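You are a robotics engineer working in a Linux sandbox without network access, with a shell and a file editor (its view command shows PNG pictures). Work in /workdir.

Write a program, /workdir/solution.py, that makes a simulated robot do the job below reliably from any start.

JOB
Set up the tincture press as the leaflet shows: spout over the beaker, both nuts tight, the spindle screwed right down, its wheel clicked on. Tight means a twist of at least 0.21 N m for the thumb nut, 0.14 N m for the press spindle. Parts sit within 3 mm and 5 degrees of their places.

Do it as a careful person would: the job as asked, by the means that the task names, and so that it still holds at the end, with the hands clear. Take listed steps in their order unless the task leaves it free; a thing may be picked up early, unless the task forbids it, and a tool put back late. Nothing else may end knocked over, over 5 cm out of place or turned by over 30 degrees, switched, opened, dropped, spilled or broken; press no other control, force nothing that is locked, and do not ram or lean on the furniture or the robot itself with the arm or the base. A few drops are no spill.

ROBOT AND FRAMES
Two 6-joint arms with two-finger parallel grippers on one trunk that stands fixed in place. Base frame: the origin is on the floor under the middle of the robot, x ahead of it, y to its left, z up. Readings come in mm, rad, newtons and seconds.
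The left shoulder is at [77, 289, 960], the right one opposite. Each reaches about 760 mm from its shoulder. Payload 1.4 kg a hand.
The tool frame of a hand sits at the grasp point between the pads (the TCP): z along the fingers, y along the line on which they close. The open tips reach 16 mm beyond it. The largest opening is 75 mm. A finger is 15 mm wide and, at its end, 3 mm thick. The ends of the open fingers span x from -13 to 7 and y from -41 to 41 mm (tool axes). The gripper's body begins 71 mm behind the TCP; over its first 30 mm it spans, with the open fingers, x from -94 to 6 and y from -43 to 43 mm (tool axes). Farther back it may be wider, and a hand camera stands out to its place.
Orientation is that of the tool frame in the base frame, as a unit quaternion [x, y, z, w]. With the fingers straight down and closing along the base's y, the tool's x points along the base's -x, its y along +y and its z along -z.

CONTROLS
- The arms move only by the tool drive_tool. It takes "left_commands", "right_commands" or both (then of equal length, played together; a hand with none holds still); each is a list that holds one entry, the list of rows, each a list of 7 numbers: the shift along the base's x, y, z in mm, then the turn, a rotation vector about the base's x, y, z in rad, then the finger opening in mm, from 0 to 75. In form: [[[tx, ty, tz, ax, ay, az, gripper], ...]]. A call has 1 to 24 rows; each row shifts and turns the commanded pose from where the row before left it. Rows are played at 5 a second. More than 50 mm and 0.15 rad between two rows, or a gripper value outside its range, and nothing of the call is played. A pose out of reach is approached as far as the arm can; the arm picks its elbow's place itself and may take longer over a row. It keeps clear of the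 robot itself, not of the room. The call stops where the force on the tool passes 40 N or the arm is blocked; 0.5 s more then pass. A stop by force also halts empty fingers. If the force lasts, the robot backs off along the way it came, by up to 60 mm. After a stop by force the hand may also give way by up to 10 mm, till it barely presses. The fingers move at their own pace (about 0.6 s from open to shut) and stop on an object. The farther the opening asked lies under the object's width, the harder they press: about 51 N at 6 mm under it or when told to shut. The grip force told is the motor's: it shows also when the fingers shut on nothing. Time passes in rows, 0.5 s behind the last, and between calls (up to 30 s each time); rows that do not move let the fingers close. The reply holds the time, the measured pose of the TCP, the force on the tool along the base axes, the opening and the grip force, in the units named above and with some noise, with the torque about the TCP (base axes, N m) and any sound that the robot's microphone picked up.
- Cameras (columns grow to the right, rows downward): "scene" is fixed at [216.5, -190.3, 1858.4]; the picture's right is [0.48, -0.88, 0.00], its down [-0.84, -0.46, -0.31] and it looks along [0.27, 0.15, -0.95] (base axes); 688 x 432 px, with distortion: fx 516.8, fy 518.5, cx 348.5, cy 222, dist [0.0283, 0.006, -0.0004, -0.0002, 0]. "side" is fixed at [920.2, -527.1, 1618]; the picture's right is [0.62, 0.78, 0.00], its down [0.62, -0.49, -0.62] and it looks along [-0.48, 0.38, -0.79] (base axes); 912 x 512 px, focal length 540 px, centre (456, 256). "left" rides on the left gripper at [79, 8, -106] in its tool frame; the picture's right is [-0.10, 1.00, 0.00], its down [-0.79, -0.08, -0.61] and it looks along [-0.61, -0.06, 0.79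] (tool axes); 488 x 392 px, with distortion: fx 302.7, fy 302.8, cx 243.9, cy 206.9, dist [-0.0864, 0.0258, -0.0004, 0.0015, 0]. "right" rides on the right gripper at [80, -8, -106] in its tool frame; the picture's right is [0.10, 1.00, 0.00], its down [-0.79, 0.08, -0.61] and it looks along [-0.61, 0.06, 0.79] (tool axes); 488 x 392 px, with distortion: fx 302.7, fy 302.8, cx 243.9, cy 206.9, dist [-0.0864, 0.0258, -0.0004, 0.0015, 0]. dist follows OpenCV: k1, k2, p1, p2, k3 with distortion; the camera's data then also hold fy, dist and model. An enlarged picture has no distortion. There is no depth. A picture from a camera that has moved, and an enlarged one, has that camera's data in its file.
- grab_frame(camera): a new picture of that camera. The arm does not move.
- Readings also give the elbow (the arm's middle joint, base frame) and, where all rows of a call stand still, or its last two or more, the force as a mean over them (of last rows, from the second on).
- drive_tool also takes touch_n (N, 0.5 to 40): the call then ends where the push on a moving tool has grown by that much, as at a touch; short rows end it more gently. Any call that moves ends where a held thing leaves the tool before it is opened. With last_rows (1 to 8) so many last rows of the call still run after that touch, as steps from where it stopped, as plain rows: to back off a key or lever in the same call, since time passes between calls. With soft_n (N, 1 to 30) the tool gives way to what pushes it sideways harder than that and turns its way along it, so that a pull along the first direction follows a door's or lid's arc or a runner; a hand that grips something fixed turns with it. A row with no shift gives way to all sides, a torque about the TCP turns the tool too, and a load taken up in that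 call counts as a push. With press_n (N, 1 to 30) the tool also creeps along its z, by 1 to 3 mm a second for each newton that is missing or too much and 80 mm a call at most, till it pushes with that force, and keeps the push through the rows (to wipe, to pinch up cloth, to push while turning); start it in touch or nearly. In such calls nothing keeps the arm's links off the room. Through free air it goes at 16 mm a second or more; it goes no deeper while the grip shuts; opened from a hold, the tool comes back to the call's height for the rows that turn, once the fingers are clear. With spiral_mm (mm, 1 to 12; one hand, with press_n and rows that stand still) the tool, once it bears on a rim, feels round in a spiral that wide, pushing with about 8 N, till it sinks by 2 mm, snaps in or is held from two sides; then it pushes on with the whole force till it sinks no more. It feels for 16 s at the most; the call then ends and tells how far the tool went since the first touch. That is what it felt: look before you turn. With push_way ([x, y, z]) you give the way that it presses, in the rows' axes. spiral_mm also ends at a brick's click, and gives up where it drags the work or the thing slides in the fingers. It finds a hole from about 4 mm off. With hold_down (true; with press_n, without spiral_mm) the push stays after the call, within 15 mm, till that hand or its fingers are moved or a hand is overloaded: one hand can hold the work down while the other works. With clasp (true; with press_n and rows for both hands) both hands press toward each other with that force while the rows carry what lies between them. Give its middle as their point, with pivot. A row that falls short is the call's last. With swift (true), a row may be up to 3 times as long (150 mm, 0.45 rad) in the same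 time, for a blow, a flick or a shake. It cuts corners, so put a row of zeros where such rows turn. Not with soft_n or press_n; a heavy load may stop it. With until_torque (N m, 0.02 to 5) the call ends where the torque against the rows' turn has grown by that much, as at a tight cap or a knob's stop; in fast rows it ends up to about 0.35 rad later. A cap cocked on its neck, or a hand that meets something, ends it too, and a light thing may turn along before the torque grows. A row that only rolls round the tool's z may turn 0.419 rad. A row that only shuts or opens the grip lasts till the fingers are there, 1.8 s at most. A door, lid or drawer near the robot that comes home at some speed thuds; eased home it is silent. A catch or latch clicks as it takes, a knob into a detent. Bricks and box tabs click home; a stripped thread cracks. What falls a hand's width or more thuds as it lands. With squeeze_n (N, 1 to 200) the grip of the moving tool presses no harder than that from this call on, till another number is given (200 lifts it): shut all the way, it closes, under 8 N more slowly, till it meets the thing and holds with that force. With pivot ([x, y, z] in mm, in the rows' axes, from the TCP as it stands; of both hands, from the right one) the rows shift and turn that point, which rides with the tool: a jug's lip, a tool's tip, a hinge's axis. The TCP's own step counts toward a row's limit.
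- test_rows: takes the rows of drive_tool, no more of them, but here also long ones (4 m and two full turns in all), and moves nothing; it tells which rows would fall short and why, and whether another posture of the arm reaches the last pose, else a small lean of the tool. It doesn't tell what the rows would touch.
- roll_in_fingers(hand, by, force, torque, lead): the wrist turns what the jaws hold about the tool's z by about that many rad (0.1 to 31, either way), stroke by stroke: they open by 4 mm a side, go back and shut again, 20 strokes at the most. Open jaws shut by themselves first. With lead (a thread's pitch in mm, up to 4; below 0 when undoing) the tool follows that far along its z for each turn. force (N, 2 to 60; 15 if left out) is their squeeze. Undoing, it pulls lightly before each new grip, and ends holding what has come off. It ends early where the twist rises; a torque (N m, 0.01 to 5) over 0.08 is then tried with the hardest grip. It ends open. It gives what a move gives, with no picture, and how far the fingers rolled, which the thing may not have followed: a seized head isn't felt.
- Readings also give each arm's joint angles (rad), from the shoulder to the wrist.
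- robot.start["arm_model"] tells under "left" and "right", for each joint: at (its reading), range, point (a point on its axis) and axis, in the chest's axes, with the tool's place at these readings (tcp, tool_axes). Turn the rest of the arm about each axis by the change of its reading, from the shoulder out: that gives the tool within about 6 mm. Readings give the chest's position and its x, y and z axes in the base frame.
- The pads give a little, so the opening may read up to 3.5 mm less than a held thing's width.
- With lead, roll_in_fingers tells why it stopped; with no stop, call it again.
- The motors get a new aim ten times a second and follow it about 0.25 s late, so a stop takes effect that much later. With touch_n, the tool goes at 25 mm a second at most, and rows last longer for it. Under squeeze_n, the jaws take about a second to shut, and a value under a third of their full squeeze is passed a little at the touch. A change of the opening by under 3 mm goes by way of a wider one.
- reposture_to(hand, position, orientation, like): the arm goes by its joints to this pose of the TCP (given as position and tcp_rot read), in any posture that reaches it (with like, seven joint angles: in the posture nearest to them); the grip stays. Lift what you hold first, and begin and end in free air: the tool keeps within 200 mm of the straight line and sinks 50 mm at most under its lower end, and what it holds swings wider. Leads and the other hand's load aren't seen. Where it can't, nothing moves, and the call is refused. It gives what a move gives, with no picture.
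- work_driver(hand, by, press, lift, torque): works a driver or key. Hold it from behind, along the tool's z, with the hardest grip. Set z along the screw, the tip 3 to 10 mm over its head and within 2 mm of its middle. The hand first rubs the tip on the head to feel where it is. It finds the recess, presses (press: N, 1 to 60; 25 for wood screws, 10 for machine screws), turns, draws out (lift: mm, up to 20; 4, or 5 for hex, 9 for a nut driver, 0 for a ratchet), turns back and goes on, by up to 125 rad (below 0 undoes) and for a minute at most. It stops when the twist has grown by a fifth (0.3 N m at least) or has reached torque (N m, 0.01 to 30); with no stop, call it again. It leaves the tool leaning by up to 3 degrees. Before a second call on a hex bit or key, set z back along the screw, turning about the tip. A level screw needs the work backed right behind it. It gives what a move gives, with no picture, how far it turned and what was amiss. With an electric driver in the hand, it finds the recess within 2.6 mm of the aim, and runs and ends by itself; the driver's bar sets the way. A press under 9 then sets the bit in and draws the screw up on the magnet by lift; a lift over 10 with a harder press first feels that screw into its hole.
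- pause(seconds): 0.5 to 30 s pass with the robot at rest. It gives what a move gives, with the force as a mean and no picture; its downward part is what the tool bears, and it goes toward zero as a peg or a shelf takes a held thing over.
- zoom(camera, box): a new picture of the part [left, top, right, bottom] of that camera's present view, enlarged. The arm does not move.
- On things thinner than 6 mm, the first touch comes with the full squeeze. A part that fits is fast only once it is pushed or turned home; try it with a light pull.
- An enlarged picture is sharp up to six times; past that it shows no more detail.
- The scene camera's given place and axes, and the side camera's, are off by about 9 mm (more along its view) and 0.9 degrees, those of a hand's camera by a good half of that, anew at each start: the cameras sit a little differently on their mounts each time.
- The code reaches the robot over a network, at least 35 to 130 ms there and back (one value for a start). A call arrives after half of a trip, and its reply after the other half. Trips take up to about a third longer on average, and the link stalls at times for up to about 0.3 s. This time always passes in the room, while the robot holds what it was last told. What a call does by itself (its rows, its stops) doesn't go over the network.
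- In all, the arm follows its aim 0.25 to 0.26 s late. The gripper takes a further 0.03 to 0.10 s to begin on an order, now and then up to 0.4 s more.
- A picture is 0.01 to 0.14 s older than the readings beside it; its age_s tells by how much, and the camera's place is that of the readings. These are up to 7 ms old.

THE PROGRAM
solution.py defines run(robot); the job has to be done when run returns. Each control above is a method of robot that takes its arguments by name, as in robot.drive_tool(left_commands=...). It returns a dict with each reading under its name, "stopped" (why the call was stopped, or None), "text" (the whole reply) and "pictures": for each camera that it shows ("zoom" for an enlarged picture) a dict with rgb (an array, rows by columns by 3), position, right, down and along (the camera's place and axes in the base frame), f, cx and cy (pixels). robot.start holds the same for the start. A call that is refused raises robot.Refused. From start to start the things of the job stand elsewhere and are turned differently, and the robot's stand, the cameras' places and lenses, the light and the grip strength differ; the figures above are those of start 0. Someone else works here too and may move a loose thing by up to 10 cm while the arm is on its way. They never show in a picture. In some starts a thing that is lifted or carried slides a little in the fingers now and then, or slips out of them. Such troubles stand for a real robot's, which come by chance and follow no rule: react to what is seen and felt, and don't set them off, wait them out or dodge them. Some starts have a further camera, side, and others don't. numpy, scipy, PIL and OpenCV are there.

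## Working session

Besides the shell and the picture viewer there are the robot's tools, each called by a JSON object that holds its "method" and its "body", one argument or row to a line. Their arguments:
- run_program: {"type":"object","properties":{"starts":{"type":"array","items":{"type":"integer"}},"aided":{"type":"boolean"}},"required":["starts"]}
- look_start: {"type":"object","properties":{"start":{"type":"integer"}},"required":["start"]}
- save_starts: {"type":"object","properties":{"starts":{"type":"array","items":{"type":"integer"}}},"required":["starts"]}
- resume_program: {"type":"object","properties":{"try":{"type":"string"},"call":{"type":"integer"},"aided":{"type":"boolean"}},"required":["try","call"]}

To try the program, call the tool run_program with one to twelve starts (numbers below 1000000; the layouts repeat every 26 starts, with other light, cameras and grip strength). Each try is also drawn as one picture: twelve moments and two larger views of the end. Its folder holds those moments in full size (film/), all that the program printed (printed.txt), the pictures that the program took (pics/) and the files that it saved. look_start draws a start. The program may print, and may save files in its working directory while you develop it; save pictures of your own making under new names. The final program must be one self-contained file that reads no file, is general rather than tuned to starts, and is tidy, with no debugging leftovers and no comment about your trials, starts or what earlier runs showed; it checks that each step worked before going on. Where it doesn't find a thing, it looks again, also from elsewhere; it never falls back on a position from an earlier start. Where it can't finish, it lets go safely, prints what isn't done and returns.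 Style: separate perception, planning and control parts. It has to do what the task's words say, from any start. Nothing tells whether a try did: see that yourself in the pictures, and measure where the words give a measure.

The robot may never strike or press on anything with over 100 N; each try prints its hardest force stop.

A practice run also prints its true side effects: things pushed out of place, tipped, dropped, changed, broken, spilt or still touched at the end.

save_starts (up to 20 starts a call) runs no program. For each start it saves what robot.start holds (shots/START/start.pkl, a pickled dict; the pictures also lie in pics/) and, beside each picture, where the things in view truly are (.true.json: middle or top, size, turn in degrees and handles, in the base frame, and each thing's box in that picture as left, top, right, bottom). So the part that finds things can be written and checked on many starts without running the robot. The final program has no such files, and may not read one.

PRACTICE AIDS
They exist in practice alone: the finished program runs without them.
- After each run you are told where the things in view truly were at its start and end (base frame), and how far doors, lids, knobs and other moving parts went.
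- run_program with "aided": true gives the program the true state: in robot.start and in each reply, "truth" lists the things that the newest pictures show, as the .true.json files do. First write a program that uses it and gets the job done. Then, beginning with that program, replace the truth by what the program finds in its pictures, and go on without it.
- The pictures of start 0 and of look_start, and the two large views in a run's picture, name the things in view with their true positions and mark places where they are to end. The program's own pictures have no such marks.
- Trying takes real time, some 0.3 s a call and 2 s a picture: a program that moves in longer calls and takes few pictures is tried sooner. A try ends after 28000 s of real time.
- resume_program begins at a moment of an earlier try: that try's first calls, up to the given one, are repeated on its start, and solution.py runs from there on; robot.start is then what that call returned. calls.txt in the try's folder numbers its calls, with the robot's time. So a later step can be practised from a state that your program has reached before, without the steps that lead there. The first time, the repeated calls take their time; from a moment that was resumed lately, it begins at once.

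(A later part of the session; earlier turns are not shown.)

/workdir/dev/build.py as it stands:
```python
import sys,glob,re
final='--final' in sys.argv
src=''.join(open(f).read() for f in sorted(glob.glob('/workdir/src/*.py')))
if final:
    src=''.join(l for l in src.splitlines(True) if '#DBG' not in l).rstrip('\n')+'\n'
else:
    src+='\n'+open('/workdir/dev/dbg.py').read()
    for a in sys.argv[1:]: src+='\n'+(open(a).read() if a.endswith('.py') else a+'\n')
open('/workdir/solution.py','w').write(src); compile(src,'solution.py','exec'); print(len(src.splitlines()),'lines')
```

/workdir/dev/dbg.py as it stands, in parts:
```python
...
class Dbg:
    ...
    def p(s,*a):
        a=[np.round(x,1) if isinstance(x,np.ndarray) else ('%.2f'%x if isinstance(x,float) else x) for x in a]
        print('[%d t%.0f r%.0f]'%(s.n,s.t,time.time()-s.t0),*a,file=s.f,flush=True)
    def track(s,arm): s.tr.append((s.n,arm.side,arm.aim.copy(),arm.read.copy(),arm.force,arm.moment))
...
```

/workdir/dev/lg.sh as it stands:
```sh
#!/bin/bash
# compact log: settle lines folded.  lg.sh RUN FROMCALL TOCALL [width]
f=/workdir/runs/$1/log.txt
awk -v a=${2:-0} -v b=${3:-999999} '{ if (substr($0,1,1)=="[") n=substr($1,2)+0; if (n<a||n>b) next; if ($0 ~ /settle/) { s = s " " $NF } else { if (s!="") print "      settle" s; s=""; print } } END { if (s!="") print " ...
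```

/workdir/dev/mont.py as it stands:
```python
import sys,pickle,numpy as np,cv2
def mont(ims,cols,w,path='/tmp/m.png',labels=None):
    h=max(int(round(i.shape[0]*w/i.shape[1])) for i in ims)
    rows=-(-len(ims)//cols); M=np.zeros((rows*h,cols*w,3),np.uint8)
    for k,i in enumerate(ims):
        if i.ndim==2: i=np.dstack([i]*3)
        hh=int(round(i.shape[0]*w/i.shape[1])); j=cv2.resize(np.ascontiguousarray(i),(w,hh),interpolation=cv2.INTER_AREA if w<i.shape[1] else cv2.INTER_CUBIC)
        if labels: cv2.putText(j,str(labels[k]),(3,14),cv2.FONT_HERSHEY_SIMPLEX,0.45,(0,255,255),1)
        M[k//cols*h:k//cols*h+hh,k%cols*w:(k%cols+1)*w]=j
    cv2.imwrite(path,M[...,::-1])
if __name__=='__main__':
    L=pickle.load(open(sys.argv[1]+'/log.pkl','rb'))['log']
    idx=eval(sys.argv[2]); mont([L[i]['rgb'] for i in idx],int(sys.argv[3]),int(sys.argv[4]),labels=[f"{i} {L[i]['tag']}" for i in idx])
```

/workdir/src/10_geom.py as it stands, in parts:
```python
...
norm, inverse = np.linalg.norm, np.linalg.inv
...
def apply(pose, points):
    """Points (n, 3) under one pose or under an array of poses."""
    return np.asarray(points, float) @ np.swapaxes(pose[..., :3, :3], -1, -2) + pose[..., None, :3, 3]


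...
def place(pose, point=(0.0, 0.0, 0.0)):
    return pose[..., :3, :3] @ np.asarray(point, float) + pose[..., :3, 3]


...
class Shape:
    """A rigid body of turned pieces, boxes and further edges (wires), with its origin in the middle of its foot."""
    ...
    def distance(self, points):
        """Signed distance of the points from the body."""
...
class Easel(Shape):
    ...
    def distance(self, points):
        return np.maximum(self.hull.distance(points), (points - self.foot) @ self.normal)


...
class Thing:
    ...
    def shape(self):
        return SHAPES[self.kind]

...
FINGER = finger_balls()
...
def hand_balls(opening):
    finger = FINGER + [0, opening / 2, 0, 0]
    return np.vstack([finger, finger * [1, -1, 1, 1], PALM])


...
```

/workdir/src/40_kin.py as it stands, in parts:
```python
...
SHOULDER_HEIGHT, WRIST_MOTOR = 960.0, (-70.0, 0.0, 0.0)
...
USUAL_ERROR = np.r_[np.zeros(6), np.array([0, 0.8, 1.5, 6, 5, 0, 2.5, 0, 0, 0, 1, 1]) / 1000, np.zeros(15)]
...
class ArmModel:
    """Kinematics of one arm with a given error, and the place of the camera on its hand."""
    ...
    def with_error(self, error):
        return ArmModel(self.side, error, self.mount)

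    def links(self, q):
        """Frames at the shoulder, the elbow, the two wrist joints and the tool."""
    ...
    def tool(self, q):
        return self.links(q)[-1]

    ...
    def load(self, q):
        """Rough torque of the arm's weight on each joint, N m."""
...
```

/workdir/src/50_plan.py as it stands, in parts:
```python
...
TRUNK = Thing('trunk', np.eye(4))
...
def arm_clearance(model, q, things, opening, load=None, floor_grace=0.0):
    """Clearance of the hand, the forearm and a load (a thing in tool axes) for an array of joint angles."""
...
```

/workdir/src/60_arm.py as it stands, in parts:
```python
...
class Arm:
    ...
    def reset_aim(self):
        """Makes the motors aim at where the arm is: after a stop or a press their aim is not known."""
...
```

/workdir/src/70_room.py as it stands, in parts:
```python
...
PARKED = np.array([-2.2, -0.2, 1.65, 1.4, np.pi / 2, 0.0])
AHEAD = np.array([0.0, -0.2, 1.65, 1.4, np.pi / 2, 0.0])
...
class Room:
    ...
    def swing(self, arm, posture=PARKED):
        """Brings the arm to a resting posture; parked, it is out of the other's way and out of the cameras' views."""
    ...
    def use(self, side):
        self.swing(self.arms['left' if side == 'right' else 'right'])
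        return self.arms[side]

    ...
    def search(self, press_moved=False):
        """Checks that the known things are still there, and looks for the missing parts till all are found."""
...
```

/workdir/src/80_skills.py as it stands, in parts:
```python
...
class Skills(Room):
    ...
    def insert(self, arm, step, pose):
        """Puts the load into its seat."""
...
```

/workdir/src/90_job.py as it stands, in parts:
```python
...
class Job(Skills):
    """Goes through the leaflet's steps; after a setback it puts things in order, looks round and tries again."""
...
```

View /tmp/m.png

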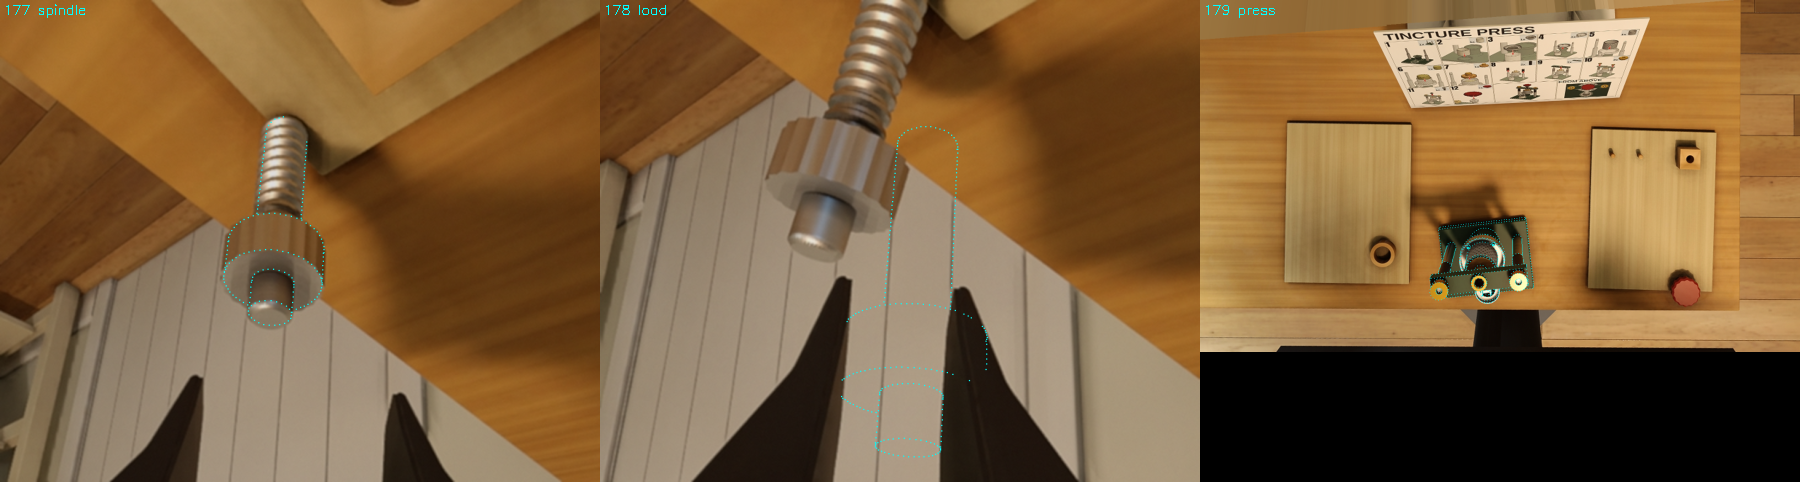

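```bash
cd /workdir; dev/lg.sh 028_start0 618 636 170; echo; dev/lg.sh 028_start5 955 1000 170; echo; dev/lg.sh 028_start12 565 600 170
```

```text
[623 t1409] check nut 0.87 [-0.1 -0. 0.]
[623 t1409] check bar 0.81 [-0.2 0.1 0.4]
[623 t1409] check sleeve 0.76 [0.1 -0.1 -0.]
[623 t1409] check ram 0.78 [-0. -0. 0.1]
[623 t1409] check nut 0.72 [-0. -0.1 -0.]
[623 t1409] check strainer 0.65 [0.1 -0.1 -0.]
[623 t1409] check spindle 0.61 [-0.2 0. -0.]
[623 t1409] check wheel 0.55 [-0.1 0. 0.]
[623 t1409] check pan 0.49 [-0. -0.1 0.1]
[623 t1409] check basket 0.56 [-0.2 -0.7 1.5]
[623 t1409] check pouch 0.64 [0.7 -1.2 0.2]
[623 t1409] check sleeve 0.77 [-1.9 0.5 0.]
[623 t1409] check beaker 0.80 [-2.3 2.6 0.2]
[623 t1409] check press 0.75 [-0.5 -0.2 -2.2 -0.1 -0.5 0.3] #131
[623 t1409] take beaker right cost 1.09 tilt -30.00 open 62 back [0. 0. 45.]
[626 t1440] inspect beaker 0.89 shift [-1.1 0.9 0.4] at [319. 92.1 761.4] lean 0.70 TRUE [315, 94, 761] [740, 782] y129 t0 #132
[628 t1442] between 0.90 [1.6 9.7 -0.1 -1.1 0.2 0.9]
 settle 1.44 0.46
[630 t1445] width 42.50 44
[632 t1446] load 0.23 [8.6 9.2 -5.8 6.8 6.3 4.1] w 38.00 #133
[632 t1446] bring 1.39 0.00
[633 t1448] STOP drive_tool stopped in row 1 (right hand): the held thing left the tool; the commanded pose is now the measured one
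[634 t1449] reset aim True [-0.6 -0.2 0.1 0.1 -0.5 0.1]
[634 t1449] CHECKPOINT setback 634 cpu 669
[634 t1449] SETBACK the beaker has slipped out of the fingers

[958 t1916] tighten [13. 6. 12. 14. 21. 15. 18. 26. 24. 21. 16. 23. 19. 14. 11. 19. 27. 33. 36.] turned 433 [6.7 -0.6 1.] lag6 49.7
[963 t1919] press 0.65 drift [6.7 -2.7 2.6 -0.8 0.7 -1.5] ['#256', '#257']
[963 t1919] placed 0.60 [-10.3 4.4 0.2 -0.7 0.8 1.4] TRUE [518, -191, 926] [918, 934] y31 t0 #258
[963 t1919] DONE second nut tight TRUE [518, -191, 926] [918, 934] y31 t0 want [538.6 -187.7 925.6]
[963 t1919] CHECKPOINT nut 963 cpu 611
[963 t1919] take spindle right cost 7.09 tilt -30.00 open 45.40 back [-25.5 7.3 45.]
[965 t1924] inspect spindle 0.59 shift [-2.6 -1.7 -0.1] at [625.4 -526.3 773.4] lean 0.95 TRUE [605, -529, 773] [740, 807] y-157 t0 #259
[967 t1927] between 0.50 [1.4 2.5 -1.5 0.8 -0.7 -1.8]
 settle 6.94 0.91
[969 t1930] width 26.90 27.40
[971 t1931] load 0.12 [-11.7 19.7 7.7 -1.3 -0.6 -0.2] w 27.60 #260
[971 t1931] bring 8.49 2.36
[972 t1933] STOP drive_tool stopped in row 1 (right hand): the held thing left the tool; the commanded pose is now the measured one
[973 t1934] reset aim True [-0.1 0.2 -0.4 0.5 0. 0.]
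[973 t1934] CHECKPOINT setback 973 cpu 614
[973 t1934] SETBACK the spindle has slipped out of the fingers
[988 t1942] check wheel 0.54 [0. 0. -0.]
[988 t1942] check press 0.61 [-1.2 -0.1 -3.8 -1.2 0.5 0.1] #261
[988 t1942] found spindle 0.58 [605. -536. 755.] l73 of ['spindle'] #262
[988 t1942] transfer spindle to [487.1 -348.5 748.] lean 0.00
[988 t1942] take spindle right cost 4.32 tilt 24.00 open 45.40 back [0. 0. 45.]
[991 t1967] inspect spindle 0.63 shift [-2.2 1.7 -0.1] at [603.1 -534.6 755.] lean 71.99 TRUE [581, -538, 757] [729, 784] y-177 t72 #263
[993 t1969] between 0.53 [9.8 1.4 0.5 0.4 1.1 0.5]
 settle 1.27 0.98
[995 t1972] width 27.00 27.40
[997 t1973] load 0.51 [-11. -10.7 -4.8 -0.4 -0.3 0.6] w 27.00 #264
[1000 t1979] load 0.51 [-1.5 7.4 -0.7 -0.3 0.1 0.5] w 27.00 #265

[566 t1051] between 0.60 [-1.9 -1.8 -0.3 -0.1 -0.5 0.2]
 settle 1.26 2.70 2.33 1.92
[570 t1056] width 29.20 29.60
[572 t1057] load 0.60 [-4.3 -1.4 2.3 -0.5 0.1 -0.2] w 29.20 #174
[572 t1057] bring 8.99 2.23
[574 t1064] load 0.63 [-1.3 -5.7 0.7 0.1 0. -0.1] w 29.20 #175
[575 t1064] press 0.65 drift [8.4 -3.4 0.2 2.4 -2.7 0.3] ['#176', '#177']
 settle 3.98 1.75 2.99 0.86
[579 t1069] hover [10.2 7.5 -32.5 -0.1 -0.3 14.1]
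[580 t1071] entered [-0.9 -0.2 -32.3 3. -4.9 12.4]
[581 t1071] load 0.57 [-0.7 2.1 0.3 0. 0. -0.] w 29.20 #178
[582 t1071] press 0.69 drift [11.7 1.4 0. 3. -3.2 0.2] ['#179', '#180']
[582 t1071] on thread [-3.9 -2.7 -32.1 2.3 -4.4 12.5]
[582 t1071] CHECKPOINT setback 582 cpu 445
[582 t1071] SETBACK the right arm does not reach
[584 t1074] TEXT heard: thud
[598 t1083] check spindle 0.60 [0. 0. -0.]
[598 t1083] check wheel 0.51 [-0. -0.1 -0.]
[598 t1083] check press 0.65 [0.3 0.8 -5. -0. 0.2 -0.1] #181
[598 t1083] take nut left cost 2.21 tilt -15.00 open 47.60 back [0. 0. 45.]
[600 t1096] inspect nut 0.11 shift [1.9 -3.1 1.2] at [342.6 125.1 939.5] lean 0.89 TRUE [459, 65, 926] [918, 934] y-12 t0 #182
[600 t1096] CHECKPOINT setback 600 cpu 454
[600 t1096] SETBACK the nut is not where it was
```

```bash
cd /workdir; cat > /tmp/a.py <<'E'
import pickle,numpy as np,re,sys,glob
sys.path.insert(0,'/workdir/dev')
from ld import *
for run in sorted(glob.glob('/workdir/runs/02[5-8]*')):
    try: tr=pickle.load(open(f'{run}/track.pkl','rb'))
    except: continue
    last=-9
    for l in open(f'{run}/log.txt'):
        if "robot's body" in l and 'TROUBLE' in l:
            n=int(l[1:].split()[0]); side=l.split('TROUBLE')[1].split('hand out')[0].split()[-1]
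            if n-last>5:
                b=[t for t in tr if t[1]==side and t[0]<n][-1:]; a=[t for t in tr if t[1]==side and t[0]>=n][:1]
                print(run[-12:],n,side,l.split('(row')[1][:70].strip())
                m=ArmModel(side,0*USUAL_ERROR)
                for t in b+a: print('    ',t[0],t[3].round(2),place(m.tool(t[3])).round(),'wrist',place(m.links(t[3])[3]).round())
            last=n
E
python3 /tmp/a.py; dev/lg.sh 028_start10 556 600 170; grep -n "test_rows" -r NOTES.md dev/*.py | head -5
```

```text
s/026_start2 88 left 5: the arm would meet the robot's body; short by 4.0 mm and 0.0 rad)
     86 [ 1.25  0.88  1.55 -0.36  2.02  0.24] [ 313. -259.  839.] wrist [ 217. -169.  949.]
     89 [ 1.28  0.63  1.71 -0.27  2.05  0.26] [ 287. -230.  901.] wrist [ 190. -139. 1011.]
s/028_start0 155 right 19: the arm would meet the robot's body; short by 3.0 mm and 0.017 ra
     154 [ 1.06  0.55  2.26 -0.72  1.94  0.17] [340.  85. 821.] wrist [236.  11. 937.]
     157 [ 1.08  0.55  2.27 -0.72  2.05  0.29] [340.  81. 821.] wrist [230.  14. 934.]
s/028_start1 33 left 16: the arm would meet the robot's body; short by 7.0 mm and 0.14 rad
     31 [ 1.81 -0.87  2.76  0.78  2.5  -1.89] [179. 121. 992.] wrist [  36.  200. 1044.]
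     37 [ 1.2  -0.31  2.52  0.4   1.98 -1.76] [261.  71. 938.] wrist [ 135.  105. 1050.]
/028_start10 21 left 13: the arm would meet the robot's body; short by 8.0 mm and 0.052 ra
     2 [-2.2  -0.21  1.65  1.4   1.57  0.01] [ -75.  487. 1068.] wrist [ -71.  480. 1240.]
     23 [-1.89 -0.58  2.24  1.32  1.05  1.01] [ 128.  462. 1017.] wrist [  18.  430. 1145.]
/028_start10 42 left 5: the arm would meet the robot's body; short by 14.0 mm and 0.14 rad
     40 [ 1.05 -0.36  2.42  1.4   2.47 -1.75] [ 264.  260. 1007.] wrist [ 134.  170. 1075.]
     44 [ 1.06 -0.37  2.44  1.39  2.48 -1.72] [ 262.  264. 1006.] wrist [ 132.  173. 1072.]
/028_start10 563 left 13: the arm would meet the robot's body; short by 4.0 mm and 0.0 rad)
     560 [-0.31  0.1   1.77  1.29  1.59  1.19] [335. 348. 967.] wrist [ 342.  390. 1134.]
     565 [-1.31  0.17  2.07  1.12  1.61  0.29] [118. 494. 890.] wrist [ 133.  569. 1044.]
/028_start10 627 left 11: the arm would meet the robot's body; short by 6.0 mm and 0.122 ra
     621 [-1.56  0.01  1.72  1.37  1.85 -1.64] [ -24.  586. 1021.] wrist [  63.  578. 1169.]
     629 [-2.18  0.36  2.12  1.05  1.38  0.94] [  1. 501. 847.] wrist [-102.  531.  982.]
/028_start10 643 left 17: the arm would meet the robot's body; short by 8.0 mm and 0.07 rad
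     630 [-2.2  -0.22  1.65  1.41  1.59  0.05] [ -73.  481. 1069.] wrist [ -68.  475. 1241.]
     645 [-2.31  0.27  2.08  1.08  1.35  1.24] [-36. 521. 872.] wrist [-133.  511. 1014.]
/028_start10 659 left 16: the arm would meet the robot's body; short by 3.0 mm and 0.035 ra
     646 [-2.2  -0.23  1.66  1.41  1.59  0.05] [ -73.  481. 1066.] wrist [ -68.  476. 1238.]
     661 [-2.31  0.28  2.08  1.08  1.35  1.24] [-36. 521. 870.] wrist [-133.  512. 1013.]
/028_start10 675 left 17: the arm would meet the robot's body; short by 8.0 mm and 0.07 rad
     662 [-2.19 -0.23  1.66  1.41  1.59  0.05] [ -71.  482. 1068.] wrist [ -67.  476. 1239.]
     677 [-2.31  0.27  2.08  1.08  1.35  1.24] [-35. 521. 871.] wrist [-132.  512. 1013.]
/028_start10 691 left 16: the arm would meet the robot's body; short by 3.0 mm and 0.035 ra
     678 [-2.2  -0.22  1.66  1.41  1.59  0.04] [ -72.  481. 1067.] wrist [ -68.  476. 1239.]
     693 [-2.31  0.28  2.08  1.08  1.34  1.24] [-36. 521. 870.] wrist [-133.  511. 1012.]
/028_start10 707 left 17: the arm would meet the robot's body; short by 9.0 mm and 0.07 rad
     694 [-2.2  -0.23  1.66  1.41  1.59  0.05] [ -71.  480. 1068.] wrist [ -66.  475. 1239.]
     709 [-2.31  0.27  2.08  1.09  1.34  1.24] [-36. 520. 871.] wrist [-133.  511. 1013.]
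/028_start12 38 left 15: the arm would meet the robot's body; short by 4.0 mm and 0.14 rad
     36 [ 1.59 -0.42  2.58  0.73  2.55 -1.24] [218. 129. 983.] wrist [  57.  132. 1043.]
     44 [ 1.5   0.5   1.75  1.31  2.52 -1.04] [237.  13. 967.] wrist [  83.  -44. 1018.]
s/028_start5 203 right 10: the arm would meet the robot's body; short by 32.0 mm and 0.105 r
     202 [ 0.5  -0.09  2.9  -0.64  1.91  0.15] [ 347. -197.  843.] wrist [ 230. -206.  969.]
     204 [-0.24 -0.45  2.64  0.19  1.82  0.1 ] [ 313. -399.  901.] wrist [ 244. -345. 1049.]
[557 t1114] tighten [6. 12. 17. 21. 21. 26. 29. 15. 16. 22. 25. 26. 30. 36.] turned 291 [0.3 0.8 0.] lag6 -56.1
[562 t1117] press 0.54 drift [-6.3 0.7 -0.3 -0.7 -0.2 -2.1] ['#158', '#159']
[562 t1117] placed 0.63 [-8.5 -35.2 0.1 0.7 -0.9 1.6] TRUE [333, 343, 926] [918, 934] y9 t0 #160
[562 t1117] DONE first nut tight TRUE [333, 343, 926] [918, 934] y9 t0 want [337.9 347.1 925.6]
[562 t1117] CHECKPOINT nut 562 cpu 860
[562 t1117] transfer nut to [41.2 623.6 762.8] lean 90.00
[562 t1117] take nut left cost 4.38 tilt 108.00 open 47.60 back [0. 0. 45.]
[563 t1127] TEXT left hand out of reach, approached as far as the arm can: row 13 (row 13: the arm would meet the robot's body; short by 4.0 mm and 0.0 rad)
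[563 t1127] TROUBLE left hand out of reach, approached as far as the arm can: row 13 (row 13: the arm would meet the robot's body; short by 4.0 mm and 0.0 rad)
[564 t1127] reset aim True [1.3 0.1 0.3 0.3 -1.3 1.8]
[565 t1130] CHECKPOINT setback 565 cpu 865
[565 t1130] SETBACK the left arm was stopped: out of reach
[578 t1132] check spindle 0.66 [0.1 0. -0.]
[578 t1132] check wheel 0.56 [0.1 -0. 0.1]
[578 t1132] check press 0.61 [-1.3 -0.5 -0.8 0. 0.4 0.1] #161
[578 t1132] transfer nut to [41.2 623.6 762.8] lean 90.00
[578 t1132] take nut left cost 4.38 tilt 108.00 open 47.60 back [0. 0. 45.]
[580 t1154] inspect nut 0.20 shift [-24.6 53.2 1.5] at [20.7 507. 756.3] lean 95.15 TRUE [333, 343, 926] [918, 934] y9 t0 #162
[580 t1154] CHECKPOINT setback 580 cpu 884
[580 t1154] SETBACK the nut is not where it was
[593 t1157] check spindle 0.66 [0.1 0. -0.]
[593 t1157] check wheel 0.57 [0.1 -0.1 0.1]
[593 t1157] check press 0.61 [-1.3 -0.5 -0.8 0. 0.4 0.1] #163
[593 t1157] found of ['nut'] #164
[599 t1157] found of ['nut'] #165
```

```bash
cd /workdir; cat > dev/h9.py <<'E'
def run(robot):
    job=Job(robot); rng=np.random.default_rng(1); out=[]
    for arm in job.arms.values(): arm.model=arm.nominal.with_error(0*USUAL_ERROR); job.swing(arm)
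    t0=time.time()
    for side,posture,count in (('left',AHEAD,900),('left',np.array([1.0,0.0,1.9,0.6,np.pi/2,0]),500),('left',PARKED,400),('right',AHEAD,400)):
        arm=job.use(side); job.swing(arm,posture); arm.reset_aim(); m=arm.nominal; k=0
        other=job.arms['left' if side=='right' else 'right'].read
        while k<count and time.time()-t0<1500:
            q=rng.uniform([-2.5,-1.2,1.0,-1.5,0.1,-2.0],[2.3,1.4,3.04,1.5,3.05,2.0])
            if abs(q[0]-posture[0])>2.6 or arm_clearance(m,q[None],[],75)[0]<0 or place(m.tool(q))[2]>1200: continue
            near=arm_clearance(m,q[None],[TRUNK],75,floor_grace=99)[0]
            if near>45 and q[2]<2.4 and rng.random()>0.12: continue
            k+=1; qs=np.linspace(arm.aim,q,25); tools=m.tool(qs); opening=float(rng.choice([75,30]))
            turns=Rotation.from_matrix(tools[1:,:3,:3]@np.swapaxes(tools[:-1,:3,:3],1,2)).as_rotvec()
            rows=np.c_[np.diff(tools[:,:3,3],axis=0),turns,np.full(24,opening)]
            try: text=robot.test_rows(**{side+'_commands':[rows.tolist()]})['text']
            except robot.Refused as e: text='REFUSED '+str(e)
            out.append((side,qs,opening,other,text))
        pickle.dump(out,open('probe.pkl','wb'))
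    print(len(out),round(time.time()-t0))
E
python3 dev/build.py dev/hcommon.py dev/h9.py
```

```text
2846 lines
```

{"method": "run_program", "body": {
  "starts": [0],
  "aided": true
}}

```text
start 0: the program ran to its end; ended at 166 s after 2213 calls; force stops 0; side effects: none; picture: runs/030_start0/film.png
truly, at the start (base frame, mm): press base middle [539.0, -7.0, 834.0], turned -81.0 degrees; porcelain beaker middle [294.0, 305.0, 769.0], turned 46.0 degrees; little strainer middle [571.0, 294.0, 759.0], turned -75.0 degrees; drip pan middle [574.0, 420.0, 759.0], turned 69.0 degrees; punched basket middle [393.0, 8.0, 768.0], turned -167.0 degrees; herb pouch middle [307.0, 40.0, 762.0], turned -19.0 degrees; wooden ram middle [460.0, 193.0, 765.0], turned 66.0 degrees; spacer sleeve middle [559.0, -184.0, 769.0], turned -33.0 degrees; spacer sleeve middle [318.0, -116.0, 769.0], turned 149.0 degrees; cross bar middle [517.0, -487.0, 750.0], turned 1.0 degrees; thumb nut middle [437.0, -191.0, 748.0], turned -14.0 degrees; thumb nut middle [275.0, -275.0, 748.0], turned 96.0 degrees; press spindle middle [513.0, -366.0, 781.0], turned 101.0 degrees; hand wheel middle [344.0, -336.0, 760.0], turned -17.0 degrees; basket parts board middle [444.0, 309.0, 752.0], turned -90.0 degrees; screw parts board middle [465.0, -345.0, 756.0], turned -90.0 degrees
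truly, at the end (base frame, mm): press base middle [539.0, -7.0, 834.0], turned -81.0 degrees; porcelain beaker middle [294.0, 305.0, 769.0], turned 46.0 degrees; little strainer middle [571.0, 294.0, 759.0], turned -75.0 degrees; drip pan middle [574.0, 420.0, 759.0], turned 69.0 degrees; punched basket middle [393.0, 8.0, 768.0], turned -167.0 degrees; herb pouch middle [307.0, 40.0, 762.0], turned -19.0 degrees; wooden ram middle [460.0, 193.0, 765.0], turned 66.0 degrees; spacer sleeve middle [559.0, -184.0, 769.0], turned -33.0 degrees; spacer sleeve middle [318.0, -116.0, 769.0], turned 149.0 degrees; cross bar middle [517.0, -487.0, 750.0], turned 1.0 degrees; thumb nut middle [437.0, -191.0, 748.0], turned -14.0 degrees; thumb nut middle [275.0, -275.0, 748.0], turned 96.0 degrees; press spindle middle [513.0, -366.0, 781.0], turned 101.0 degrees; hand wheel middle [344.0, -336.0, 760.0], turned -17.0 degrees; screw parts board middle [465.0, -345.0, 756.0], turned -90.0 degrees
2200 918
```

```bash
cd /workdir; python3 - <<'E'
import pickle,re,collections
o=pickle.load(open('runs/030_start0/probe.pkl','rb'))
for e in o[:8]: print(e[4][:700]); print('--')
c=collections.Counter(re.sub(r'[-\d.]+','#',x) for e in o for x in re.findall(r'row \d+: ([^;]*);',e[4]))
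print(c)
E
```

```text
left hand would fall short: row 22, 23, 24 (row 22: the arm would meet the robot's body; short by 9.0 mm and 0.07 rad; no clear posture reaches the last pose from here; it does with the tool turned by [0.367, -0.279, -0.262] rad about the base axes)
--
left hand would fall short: row 20, 21, 22, 23, 24 (row 20: the arm would meet the robot's body; short by 11.0 mm and 0.14 rad; no clear posture reaches the last pose from here)
--
every row is in reach
--
left hand would fall short: row 16, 17, 18, 19, 20, 21, 22, 23, 24 (row 16: the arm would meet the robot's body; short by 7.0 mm and 0.017 rad; no clear posture reaches the last pose from here)
--
left hand would fall short: row 22, 23, 24 (row 22: the arm would meet the robot's body; short by 16.0 mm and 0.07 rad; another posture of the arm reaches the last pose)
--
every row is in reach
--
left hand would fall short: row 13, 14, 15, 16, 17, 18, 19, 20, 21, 22, 23, 24 (row 13: the arm would meet the robot's body; short by 11.0 mm and 0.052 rad; no clear posture reaches the last pose from here)
--
every row is in reach
--
Counter({"the arm would meet the robot's body": 1028, 'the arm would meet the other arm': 61})
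```

```bash
cd /workdir; cat > dev/sc.py <<'E'
import re
from ld import *
o=pickle.load(open('/workdir/runs/030_start0/probe.pkl','rb'))
Q=[];Y=[];S=[];W=[];ID=[]
for i,(side,qs,w,other,text) in enumerate(o):
    m=re.search(r'\(row (\d+): ([^;]*);',text)
    if m and 'other' in m[2]: k=int(m[1]); rows=[(q,0) for q in qs[max(1,k-3):k]]
    elif m: k=int(m[1]); rows=[(q,0) for q in qs[max(1,k-5):k]]+[(qs[k],1)]
    elif 'every row' in text: rows=[(q,0) for q in qs[-8::2]]+[(qs[-1],0)]
    else: print(text[:200]); continue
    for q,y in rows: Q.append(q);Y.append(y);S.append(side);W.append(w);ID.append(i)
Q,Y,S,W,ID=map(np.array,(Q,Y,S,W,ID))
M={s:ArmModel(s,0*USUAL_ERROR) for s in ('left','right')}
def frames():
    F=np.zeros((len(Q),5,4,4))
    for s in M: F[S==s]=np.stack(M[s].links(Q[S==s]),1)
    mir=np.diag([1,-1.,1,1]); F[S=='right']=mir@F[S=='right']@mir
    return F
F=frames()
def seg(p,a,b):
    d=(b-a)[:,None]; t=np.clip(((p-a[:,None])*d).sum(-1)/(d*d).sum(-1),0,1); return norm(p-a[:,None]-t[...,None]*d,axis=-1)
if __name__=='__main__':
    print(len(Q),Y.sum())
    hb=hand_balls(50); C=apply(F[:,4],hb[:,:3]); R=hb[:,3]; nf=2*len(FINGER)
    groups={'fing':slice(0,nf),'plate':slice(nf,nf+30),'cyl':slice(nf+30,nf+32),'stalk':slice(nf+32,nf+38),'cam':slice(-2,-1),'motor':slice(-1,None)}
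    sh,el,pi,wr=(place(F[:,k]) for k in range(4))
    pts={k:(C[:,s],R[s]) for k,s in groups.items()}
    pts['wrist']=(np.stack([place(F[:,3],WRIST_MOTOR),wr,pi],1),48)
    root=np.tile([60,300,860.],(len(Q),1))
    body={'plate':lambda p:Shape(boxes=TRUNK.shape.boxes).distance(p.reshape(-1,3)).reshape(p.shape[:2]),
      'col':lambda p:np.hypot(p[...,0]+60,p[...,1])-35,'base':lambda p:seg(p,root,root+[0,0,100]),'upper':lambda p:seg(p,sh,el),'fore':lambda p:seg(p,el,pi)}
    for b,f in body.items():
        for g,(c,r) in pts.items():
            d=(f(c)-r).min(1); fr=np.sort(d[Y==0]); print('%-6s%-6s free min'%(b,g),fr[[0,5,20,100]].round(),'hits below',[(d[Y==1]<v).sum() for v in fr[[0,5,20,100]]])
E
python3 dev/sc.py
```

```text
11896 1028
plate fing   free min [-8. -6. -1.  6.] hits below [np.int64(68), np.int64(99), np.int64(188), np.int64(354)]
plate plate  free min [-1.  3. 10. 21.] hits below [np.int64(16), np.int64(27), np.int64(59), np.int64(146)]
plate cyl    free min [-8.  7. 24. 45.] hits below [np.int64(2), np.int64(9), np.int64(24), np.int64(91)]
plate stalk  free min [-3.  6. 15. 28.] hits below [np.int64(4), np.int64(16), np.int64(43), np.int64(90)]
plate cam    free min [-19. -13.  -7.   4.] hits below [np.int64(12), np.int64(38), np.int64(53), np.int64(78)]
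plate motor  free min [-19.  -4.  10.  36.] hits below [np.int64(2), np.int64(9), np.int64(16), np.int64(43)]
plate wrist  free min [-19.  -8.   2.  32.] hits below [np.int64(9), np.int64(19), np.int64(26), np.int64(49)]
col   fing   free min [ 4.  8. 13. 26.] hits below [np.int64(46), np.int64(62), np.int64(78), np.int64(109)]
col   plate  free min [-0. 10. 19. 37.] hits below [np.int64(15), np.int64(35), np.int64(49), np.int64(90)]
col   cyl    free min [15. 27. 38. 58.] hits below [np.int64(10), np.int64(29), np.int64(54), np.int64(108)]
col   stalk  free min [-1. 12. 20. 42.] hits below [np.int64(5), np.int64(24), np.int64(35), np.int64(64)]
col   cam    free min [-18. -10.  -3.  19.] hits below [np.int64(16), np.int64(28), np.int64(36), np.int64(51)]
col   motor  free min [-26. -16.   1.  23.] hits below [np.int64(14), np.int64(22), np.int64(41), np.int64(60)]
col   wrist  free min [-15.  -7.  -0.  20.] hits below [np.int64(18), np.int64(37), np.int64(47), np.int64(77)]
base  fing   free min [52. 56. 66. 76.] hits below [np.int64(13), np.int64(20), np.int64(64), np.int64(134)]
base  plate  free min [54. 62. 68. 83.] hits below [np.int64(2), np.int64(9), np.int64(21), np.int64(73)]
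base  cyl    free min [59. 68. 75. 97.] hits below [np.int64(7), np.int64(11), np.int64(13), np.int64(38)]
base  stalk  free min [56. 64. 71. 83.] hits below [np.int64(3), np.int64(11), np.int64(24), np.int64(82)]
base  cam    free min [26. 39. 46. 59.] hits below [np.int64(3), np.int64(11), np.int64(26), np.int64(92)]
base  motor  free min [35. 46. 55. 77.] hits below [np.int64(5), np.int64(11), np.int64(14), np.int64(20)]
base  wrist  free min [39. 48. 54. 69.] hits below [np.int64(5), np.int64(11), np.int64(12), np.int64(17)]
upper fing   free min [50. 53. 57. 65.] hits below [np.int64(30), np.int64(53), np.int64(73), np.int64(108)]
upper plate  free min [45. 51. 57. 69.] hits below [np.int64(2), np.int64(7), np.int64(26), np.int64(74)]
upper cyl    free min [46. 50. 59. 81.] hits below [np.int64(11), np.int64(11), np.int64(14), np.int64(36)]
upper stalk  free min [44. 47. 53. 60.] hits below [np.int64(6), np.int64(16), np.int64(55), np.int64(103)]
upper cam    free min [19. 23. 25. 34.] hits below [np.int64(22), np.int64(42), np.int64(50), np.int64(106)]
upper motor  free min [25. 29. 39. 62.] hits below [np.int64(10), np.int64(11), np.int64(14), np.int64(23)]
upper wrist  free min [29. 32. 38. 51.] hits below [np.int64(10), np.int64(11), np.int64(12), np.int64(17)]
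fore  fing   free min [107. 109. 111. 116.] hits below [np.int64(0), np.int64(0), np.int64(0), np.int64(3)]
fore  plate  free min [84. 85. 87. 92.] hits below [np.int64(0), np.int64(0), np.int64(0), np.int64(4)]
fore  cyl    free min [54. 55. 55. 57.] hits below [np.int64(0), np.int64(0), np.int64(0), np.int64(4)]
fore  stalk  free min [40. 42. 46. 56.] hits below [np.int64(0), np.int64(0), np.int64(1), np.int64(8)]
fore  cam    free min [30. 37. 43. 56.] hits below [np.int64(0), np.int64(0), np.int64(0), np.int64(7)]
fore  motor  free min [-1. -1. -1. -1.] hits below [np.int64(1), np.int64(2), np.int64(4), np.int64(16)]
fore  wrist  free min [-48. -48. -48. -48.] hits below [np.int64(0), np.int64(0), np.int64(0), np.int64(0)]
```

```bash
cd /workdir; cat > /tmp/b.py <<'E'
import sys; sys.path.insert(0,'/workdir/dev')
from sc import *
sh,el,pi,wr=(place(F[:,k]) for k in range(4))
HB=np.array([(0,0,0,0)]*0+[(x,y,z,r) for (x,z,r) in ((-2,10,6),(-25,-15,10),(-5,-55,14),(-80,-65,16),(-44,-80,16)) for y in (-36,36)]+[(-44,0,-120,26),(20,0,-122,8),(55,0,-122,8),(85,0,-120,12),(-44,0,-185,40)],float)
C=np.concatenate([apply(F[:,4],HB[:,:3]),np.stack([place(F[:,3],WRIST_MOTOR),wr,pi,(pi+el)/2],1)],1); R=np.r_[HB[:,3],36,36,36,36]
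root=np.tile([60,300,860.],(len(Q),1))
d={'plate':Shape(boxes=TRUNK.shape.boxes).distance(C.reshape(-1,3)).reshape(C.shape[:2])-R,'col':np.hypot(C[...,0]+60,C[...,1])-35-R,'base':seg(C,root,root+[0,0,100])-R,'upper':(seg(C,sh,el)-R)[:,:-1]}
for k,v in d.items(): print(k,np.sort(v[Y==0],0)[3].round())
def test(th):
    g=np.min([d[k].min(1)-t for k,t in zip(d,th)],0); return g
for th in [(12,20,66,55),(16,24,70,60),(20,28,75,65),(25,32,80,70)]:
    g=test(th); print(th,'missed',(g[Y==1]>0).sum(),'false',(g[Y==0]<0).sum())
g=test((20,28,75,65))
for i in np.flatnonzero((Y==1)&(g>0))[:60]: print(S[i][0],Q[i].round(2),'tcp',place(F[i,4]).round(),'wr',wr[i].round(),'el',el[i].round(),[(int(v[i].min()),int(v[i].argmin())) for v in d.values()])
E
python3 /tmp/b.py
```

```text
plate [  1.   0.   6.   2.  11.  13.   1.   5.  13.  18.  12.  19.  11.  -1.   7.  -0.   6.  26. 107.]
col [10. 15. 12. 26.  9. 33. 11. 16. 22. 51. 31. 30. 16.  2. -1.  4. 10. 21. 14.]
base [ 56.  59.  71.  77.  71.  72.  66.  65.  72.  73.  71.  79.  70.  48.  61. 112.  60.  65. 104.]
upper [56. 54. 58. 68. 55. 57. 60. 54. 59. 60. 57. 61. 54. 35. 43. 98. 43. 50.]
(12, 20, 66, 55) missed 108 false 908
(16, 24, 70, 60) missed 55 false 1394
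(20, 28, 75, 65) missed 28 false 1888
(25, 32, 80, 70) missed 9 false 2451
l [-1.83  0.36  2.56  0.47  0.98  1.13] tcp [139. 490. 802.] wr [  6. 501. 910.] el [  31.  409. 1207.] [(28, 5), (398, 18), (147, 9), (149, 17)]
l [-0.96  0.53  2.3   1.02  2.34 -0.42] tcp [ 34. 487. 862.] wr [197. 495. 917.] el [ 149.  426. 1187.] [(29, 4), (421, 0), (141, 4), (106, 13)]
l [ 1.52 -1.02  2.9   0.21  1.09 -0.05] tcp [ -3.  78. 934.] wr [  66.  189. 1045.] el [  50.  505. 1097.] [(41, 13), (44, 0), (75, 13), (71, 13)]
l [-1.12  0.59  2.43  0.85  2.76 -1.22] tcp [-14. 536. 881.] wr [150. 486. 888.] el [ 133.  451. 1179.] [(26, 6), (419, 6), (142, 6), (156, 14)]
l [-2.45  0.11  2.75 -0.62  1.97  0.38] tcp [-229.  472.  827.] wr [-120.  448.  957.] el [  21.  332. 1222.] [(24, 13), (301, 18), (144, 17), (112, 17)]
l [1.45 0.12 2.32 1.22 1.19 0.28] tcp [  1. 185. 901.] wr [  87.   84. 1010.] el [  66.  250. 1222.] [(21, 1), (66, 6), (93, 1), (70, 13)]
l [-1.03  0.16  2.24  1.06  1.84  0.46] tcp [120. 448. 866.] wr [ 188.  512. 1010.] el [  92.  353. 1221.] [(22, 0), (391, 13), (118, 13), (90, 13)]
l [ 0.94 -0.01  2.35  1.22  1.24  0.31] tcp [ 67. 178. 906.] wr [ 180.  135. 1028.] el [  71.  285. 1224.] [(27, 1), (140, 0), (87, 1), (68, 13)]
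l [-1.17  0.64  2.07  1.27  0.82 -0.56] tcp [208. 402. 861.] wr [170. 557. 925.] el [ 130.  463. 1172.] [(24, 1), (422, 13), (135, 13), (95, 13)]
l [ 0.87 -0.44  2.55  1.1   1.38  1.14] tcp [ 80. 165. 898.] wr [ 152.  190. 1052.] el [  -0.  372. 1198.] [(22, 1), (125, 13), (83, 5), (66, 5)]
l [ 1.42  0.67  1.44  0.15  1.12 -0.96] tcp [ 108. -292.  920.] wr [ 132. -176. 1045.] el [  87.  118. 1167.] [(35, 0), (94, 18), (312, 18), (216, 17)]
l [ 1.44  0.84  1.4  -0.57  1.71  0.39] tcp [ 157. -375.  967.] wr [ 129. -215. 1024.] el [  89.   85. 1136.] [(30, 13), (95, 18), (317, 18), (216, 17)]
l [ 1.35  0.45  2.03 -0.41  1.12  0.99] tcp [  69. -215.  921.] wr [ 148.  -88. 1006.] el [  90.  169. 1198.] [(22, 1), (67, 13), (246, 18), (210, 17)]
l [-1.38  0.32  2.47  0.52  0.65 -0.28] tcp [215. 443. 826.] wr [104. 526. 927.] el [  80.  402. 1210.] [(22, 13), (376, 13), (87, 13), (93, 13)]
l [-1.58 -0.45  2.72  0.9   2.2  -1.2 ] tcp [-72. 409. 902.] wr [  59.  429. 1012.] el [  60.  206. 1198.] [(22, 0), (269, 18), (85, 8), (70, 8)]
l [-0.67  0.08  2.52  0.81  2.31 -0.39] tcp [ 86. 479. 876.] wr [217. 424. 973.] el [  92.  326. 1223.] [(22, 8), (369, 18), (104, 13), (79, 13)]
l [-0.39  0.39  2.78 -0.25  2.13 -1.62] tcp [214. 498. 771.] wr [236. 371. 886.] el [ 171.  345. 1204.] [(21, 8), (366, 18), (137, 17), (106, 17)]
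l [-1.2   0.2   2.75 -0.06  1.27  1.56] tcp [230. 484. 776.] wr [132. 484. 918.] el [  87.  369. 1218.] [(30, 9), (378, 18), (145, 17), (113, 17)]
l [-2.04  0.57  2.3   0.98  0.83  1.19] tcp [113. 510. 845.] wr [-48. 511. 907.] el [ -13.  444. 1183.] [(20, 7), (407, 7), (141, 7), (159, 9)]
l [-1.99  0.33  2.11  1.21  1.3  -0.16] tcp [ 31. 458. 876.] wr [-52. 548. 997.] el [  17.  396. 1210.] [(21, 1), (378, 13), (135, 13), (81, 13)]
l [-1.97  0.11  2.53  0.17  0.73 -0.53] tcp [ 62. 572. 834.] wr [-35. 524. 967.] el [  41.  344. 1222.] [(20, 13), (357, 18), (152, 13), (153, 17)]
l [-1.82  0.38  2.14  1.14  1.32  0.55] tcp [ 82. 472. 860.] wr [ -7. 563. 976.] el [  31.  414. 1205.] [(21, 1), (417, 1), (136, 1), (126, 13)]
l [-1.57  0.47  2.67 -0.02  0.56  1.15] tcp [223. 485. 822.] wr [ 60. 502. 877.] el [  60.  440. 1195.] [(25, 5), (414, 18), (162, 14), (128, 17)]
l [-0.23  0.7   2.64 -0.21  2.85 -1.12] tcp [200. 508. 825.] wr [257. 346. 835.] el [ 246.  343. 1161.] [(22, 4), (384, 14), (152, 13), (125, 13)]
r [-1.9   0.3   2.24  1.34  1.63  1.41] tcp [ 53. 422. 868.] wr [-18. 524. 989.] el [  28.  393. 1212.] [(20, 1), (364, 1), (83, 1), (93, 3)]
r [-0.93  0.44  2.23  1.07  2.24 -1.09] tcp [ 61. 525. 870.] wr [213. 506. 947.] el [ 139.  406. 1199.] [(31, 6), (456, 6), (169, 6), (165, 8)]
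r [ 1.58  0.66  1.69 -0.44  2.29  0.74] tcp [ 141. -295.  938.] wr [  55. -168. 1016.] el [  58.  119. 1169.] [(25, 13), (46, 18), (287, 18), (216, 17)]
r [1.41 0.54 1.68 0.89 2.24 1.85] tcp [195. -89. 854.] wr [ 123.  -85. 1011.] el [  85.  145. 1186.] [(20, 1), (96, 18), (287, 18), (216, 17)]
```

```bash
cd /workdir; dev/lg.sh 028_start13 78 175 210 | grep -v "check \|sight \|settle"
```

```text
[79 t228] post width 17.90
[80 t233] TEXT the left wrist leant on something, up to 18 N
[80 t233] TROUBLE the left wrist leant on something, up to 18 N
[81 t234] TEXT the left wrist leant on something, up to 13 N
[81 t234] reset aim True [-24.7 3.8 1.3 11.8 0.1 28.]
[82 t235] TEXT the left wrist leant on something, up to 9 N
[82 t235] TROUBLE the left wrist leant on something, up to 9 N
[83 t235] TEXT the left wrist leant on something, up to 9 N
[83 t235] reset aim True [-10.1 -0.2 4.4 -4.9 -16.9 16.]
[83 t235] CHECKPOINT setback 83 cpu 269
[83 t235] SETBACK the left arm was stopped: leant on something
[84 t236] TEXT the left wrist leant on something, up to 5 N
[110 t338] drag left [-42.4 -42.4 0.] from [448.1 8.3 740.] 162.07 to [423.7 -20.1 740.] 144.15
[113 t346] press 0.53 drift [5.9 6.4 6. 0.7 -1.6 -1.8] ['#24']
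[115 t351] post width 18.10
[116 t354] TEXT the left wrist leant on something, up to 12 N
[116 t354] TROUBLE the left wrist leant on something, up to 12 N
[117 t355] TEXT the left wrist leant on something, up to 10 N
[117 t355] reset aim True [-18.8 2.1 1.9 5. -2.1 23.]
[118 t356] TEXT the left wrist leant on something, up to 7 N
[118 t356] TROUBLE the left wrist leant on something, up to 7 N
[119 t357] reset aim True [-0.9 -0.3 -0.1 -0.1 0.3 -0.1]
[119 t357] CHECKPOINT setback 119 cpu 310
[119 t357] SETBACK the left arm was stopped: leant on something
[129 t369] drag left [-42.4 -42.4 0.] from [448.1 8.3 740.] 162.07 to [423.7 -20.1 740.] 144.15
[132 t401] press 0.49 drift [14. 5.6 11.7 0.4 -9.6 0.8] ['#26']
[134 t406] post width 17.80
[135 t409] TEXT the left wrist leant on something, up to 12 N
[135 t409] TROUBLE the left wrist leant on something, up to 12 N
[136 t410] TEXT the left wrist leant on something, up to 12 N
[136 t410] reset aim True [-24.7 3.4 0.6 14.2 1.7 27.1]
[137 t411] TEXT the left wrist leant on something, up to 7 N
[137 t411] TROUBLE the left wrist leant on something, up to 7 N
[138 t412] reset aim True [-1.9 0.1 1.4 -2.2 -2.1 3.]
[138 t412] CHECKPOINT setback 138 cpu 336
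[138 t412] SETBACK the left arm was stopped: leant on something
[148 t424] drag left [-42.4 -42.4 0.] from [448.1 8.3 740.] 162.07 to [423.7 -20.1 740.] 144.15
[151 t456] press 0.51 drift [15.3 7.6 12.2 0.4 -10.7 -0.5] ['#28']
[153 t460] post width 17.80
[154 t464] TEXT the left wrist leant on something, up to 13 N
[154 t464] TROUBLE the left wrist leant on something, up to 13 N
[155 t465] TEXT the left wrist leant on something, up to 12 N
[155 t465] reset aim True [-23.6 2.7 0.9 12.3 1.7 28.1]
[156 t466] TEXT the left wrist leant on something, up to 7 N
[156 t466] TROUBLE the left wrist leant on something, up to 7 N
[157 t466] reset aim True [-2.2 -0.4 0.3 0.1 -3.6 2.9]
[157 t466] CHECKPOINT setback 157 cpu 362
[157 t466] SETBACK the left arm was stopped: leant on something
```

```bash
cd /workdir; grep -h "DONE\|SETBACK\|placed" runs/028_start5/log.txt | sed -E 's/ +/ /g' | cut -c1-170
```

```text
[145 t370 r1531] SETBACK the right arm was stopped: leant on something
[256 t641 r1982] placed 0.84 [ 0.5 -0.3 -0. -0.3 0.3 1.2] TRUE [458, -115, 775] [754, 796] y-169 t0 #53
[256 t641 r1982] DONE beaker in its ring TRUE [458, -115, 775] [754, 796] y-169 t0 want [ 477.5 -112.5 775. ]
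[283 t684 r2062] placed 0.59 [ 11.1 -20. -0.2 -0.3 -1.4 1.2] TRUE [462, -119, 793] [782, 805] y-15 t0 #64
[283 t684 r2062] DONE strainer on the beaker TRUE [462, -119, 793] [782, 805] y-15 t0 want [ 477.5 -112.5 792.9]
[391 t872 r2464] SETBACK the pan does not go in
[442 t961 r2648] placed 0.48 [ 8.8 4.9 7.8 -0.3 -0. 0.8] TRUE [454, -173, 822] [810, 833] y176 t0 #120
[442 t961 r2648] DONE pan on the pedestal TRUE [454, -173, 822] [810, 833] y176 t0 want [ 473.3 -170.7 821.5]
[491 t1050 r2788] placed 0.56 [-2.8 -1.6 -0.1 0.5 0.2 1.6] TRUE [455, -186, 848] [820, 876] y-97 t0 #134
[491 t1050 r2788] DONE basket in the pan TRUE [455, -186, 848] [820, 876] y-97 t0 want [ 472.5 -182.9 848. ]
[534 t1124 r2891] placed 0.52 [-22.1 20.5 1.1 -1.5 -1.1 -1. ] TRUE [453, -187, 842] [820, 864] y43 t0 #148
[534 t1124 r2891] DONE pouch in the basket TRUE [453, -187, 842] [820, 864] y43 t0 want [ 472.5 -182.9 842. ]
[579 t1208 r3012] placed 0.77 [3.9 2.4 0. 0.1 0.9 1.5] TRUE [453, -186, 881] [864, 898] y-143 t0 #162
[579 t1208 r3012] DONE ram on the pouch TRUE [453, -186, 881] [864, 898] y-143 t0 want [ 472.4 -182.9 881. ]
[617 t1260 r3106] placed 0.69 [ 6. 9.6 -0. -0.2 0.3 -0. ] TRUE [387, -181, 873] [844, 902] y92 t0 #176
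[617 t1260 r3106] DONE first sleeve on its post TRUE [387, -181, 873] [844, 902] y92 t0 want [ 406.3 -178.2 872.8]
[643 t1303 r3184] placed 0.75 [-1.9 -0.3 -0.4 1.8 -1. -1.5] TRUE [519, -191, 873] [844, 902] y176 t0 #187
[643 t1303 r3184] DONE second sleeve on its post TRUE [519, -191, 873] [844, 902] y176 t0 want [ 538.6 -187.7 872.8]
[677 t1364 r3326] placed 0.78 [ 4.2 7.3 5.3 -0. 0.3 -0.2] TRUE [453, -186, 912] [902, 923] y176 t0 #198
[677 t1364 r3326] DONE bar on the posts TRUE [453, -186, 912] [902, 923] y176 t0 want [ 472.5 -182.9 912.3]
[709 t1432 r3464] placed 0.51 [ 10.5 -10.3 -1. 1.3 0.5 7.3] TRUE [387, -181, 934] [926, 942] y-136 t0 #209
[796 t1610 r3826] placed 0.56 [ 15.4 -14.2 -0.4 1.3 0.6 -0.8] TRUE [387, -181, 926] [918, 934] y31 t0 #225
[796 t1610 r3826] DONE first nut tight TRUE [387, -181, 926] [918, 934] y31 t0 want [ 406.3 -178.2 925.6]
[827 t1670 r3951] placed 0.57 [-8.6 6.2 0.1 -0.3 0.7 9.4] TRUE [518, -191, 934] [926, 942] y-65 t0 #236
[963 t1919 r4573] placed 0.60 [-10.3 4.4 0.2 -0.7 0.8 1.4] TRUE [518, -191, 926] [918, 934] y31 t0 #258
[963 t1919 r4573] DONE second nut tight TRUE [518, -191, 926] [918, 934] y31 t0 want [ 538.6 -187.7 925.6]
[973 t1934 r4598] SETBACK the spindle has slipped out of the fingers
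[1032 t2026 r4748] placed 0.54 [ -13. 3.4 1571.2 -1.4 -1. 15. ] TRUE [453, -187, 947] [913, 980] y108 t0 #276
[1110 t2170 r5001] placed 0.54 [-0.7 -8.6 -0.1 -0.4 0.2 0.6] TRUE [453, -187, 932] [899, 966] y-119 t0 #290
[1110 t2170 r5001] DONE spindle screwed down TRUE [453, -187, 932] [899, 966] y-119 t0 want [ 472.5 -182.9 931.5]
[1132 t2200 r5064] placed 0.60 [ -5.7 -2.5 -12. -0.6 -0.1 0.5] TRUE [453, -187, 967] [955, 979] y98 t0 #298
[1132 t2200 r5064] DONE wheel clicked on TRUE [453, -187, 967] [955, 979] y98 t0 want [ 472.5 -182.9 966.8]
```

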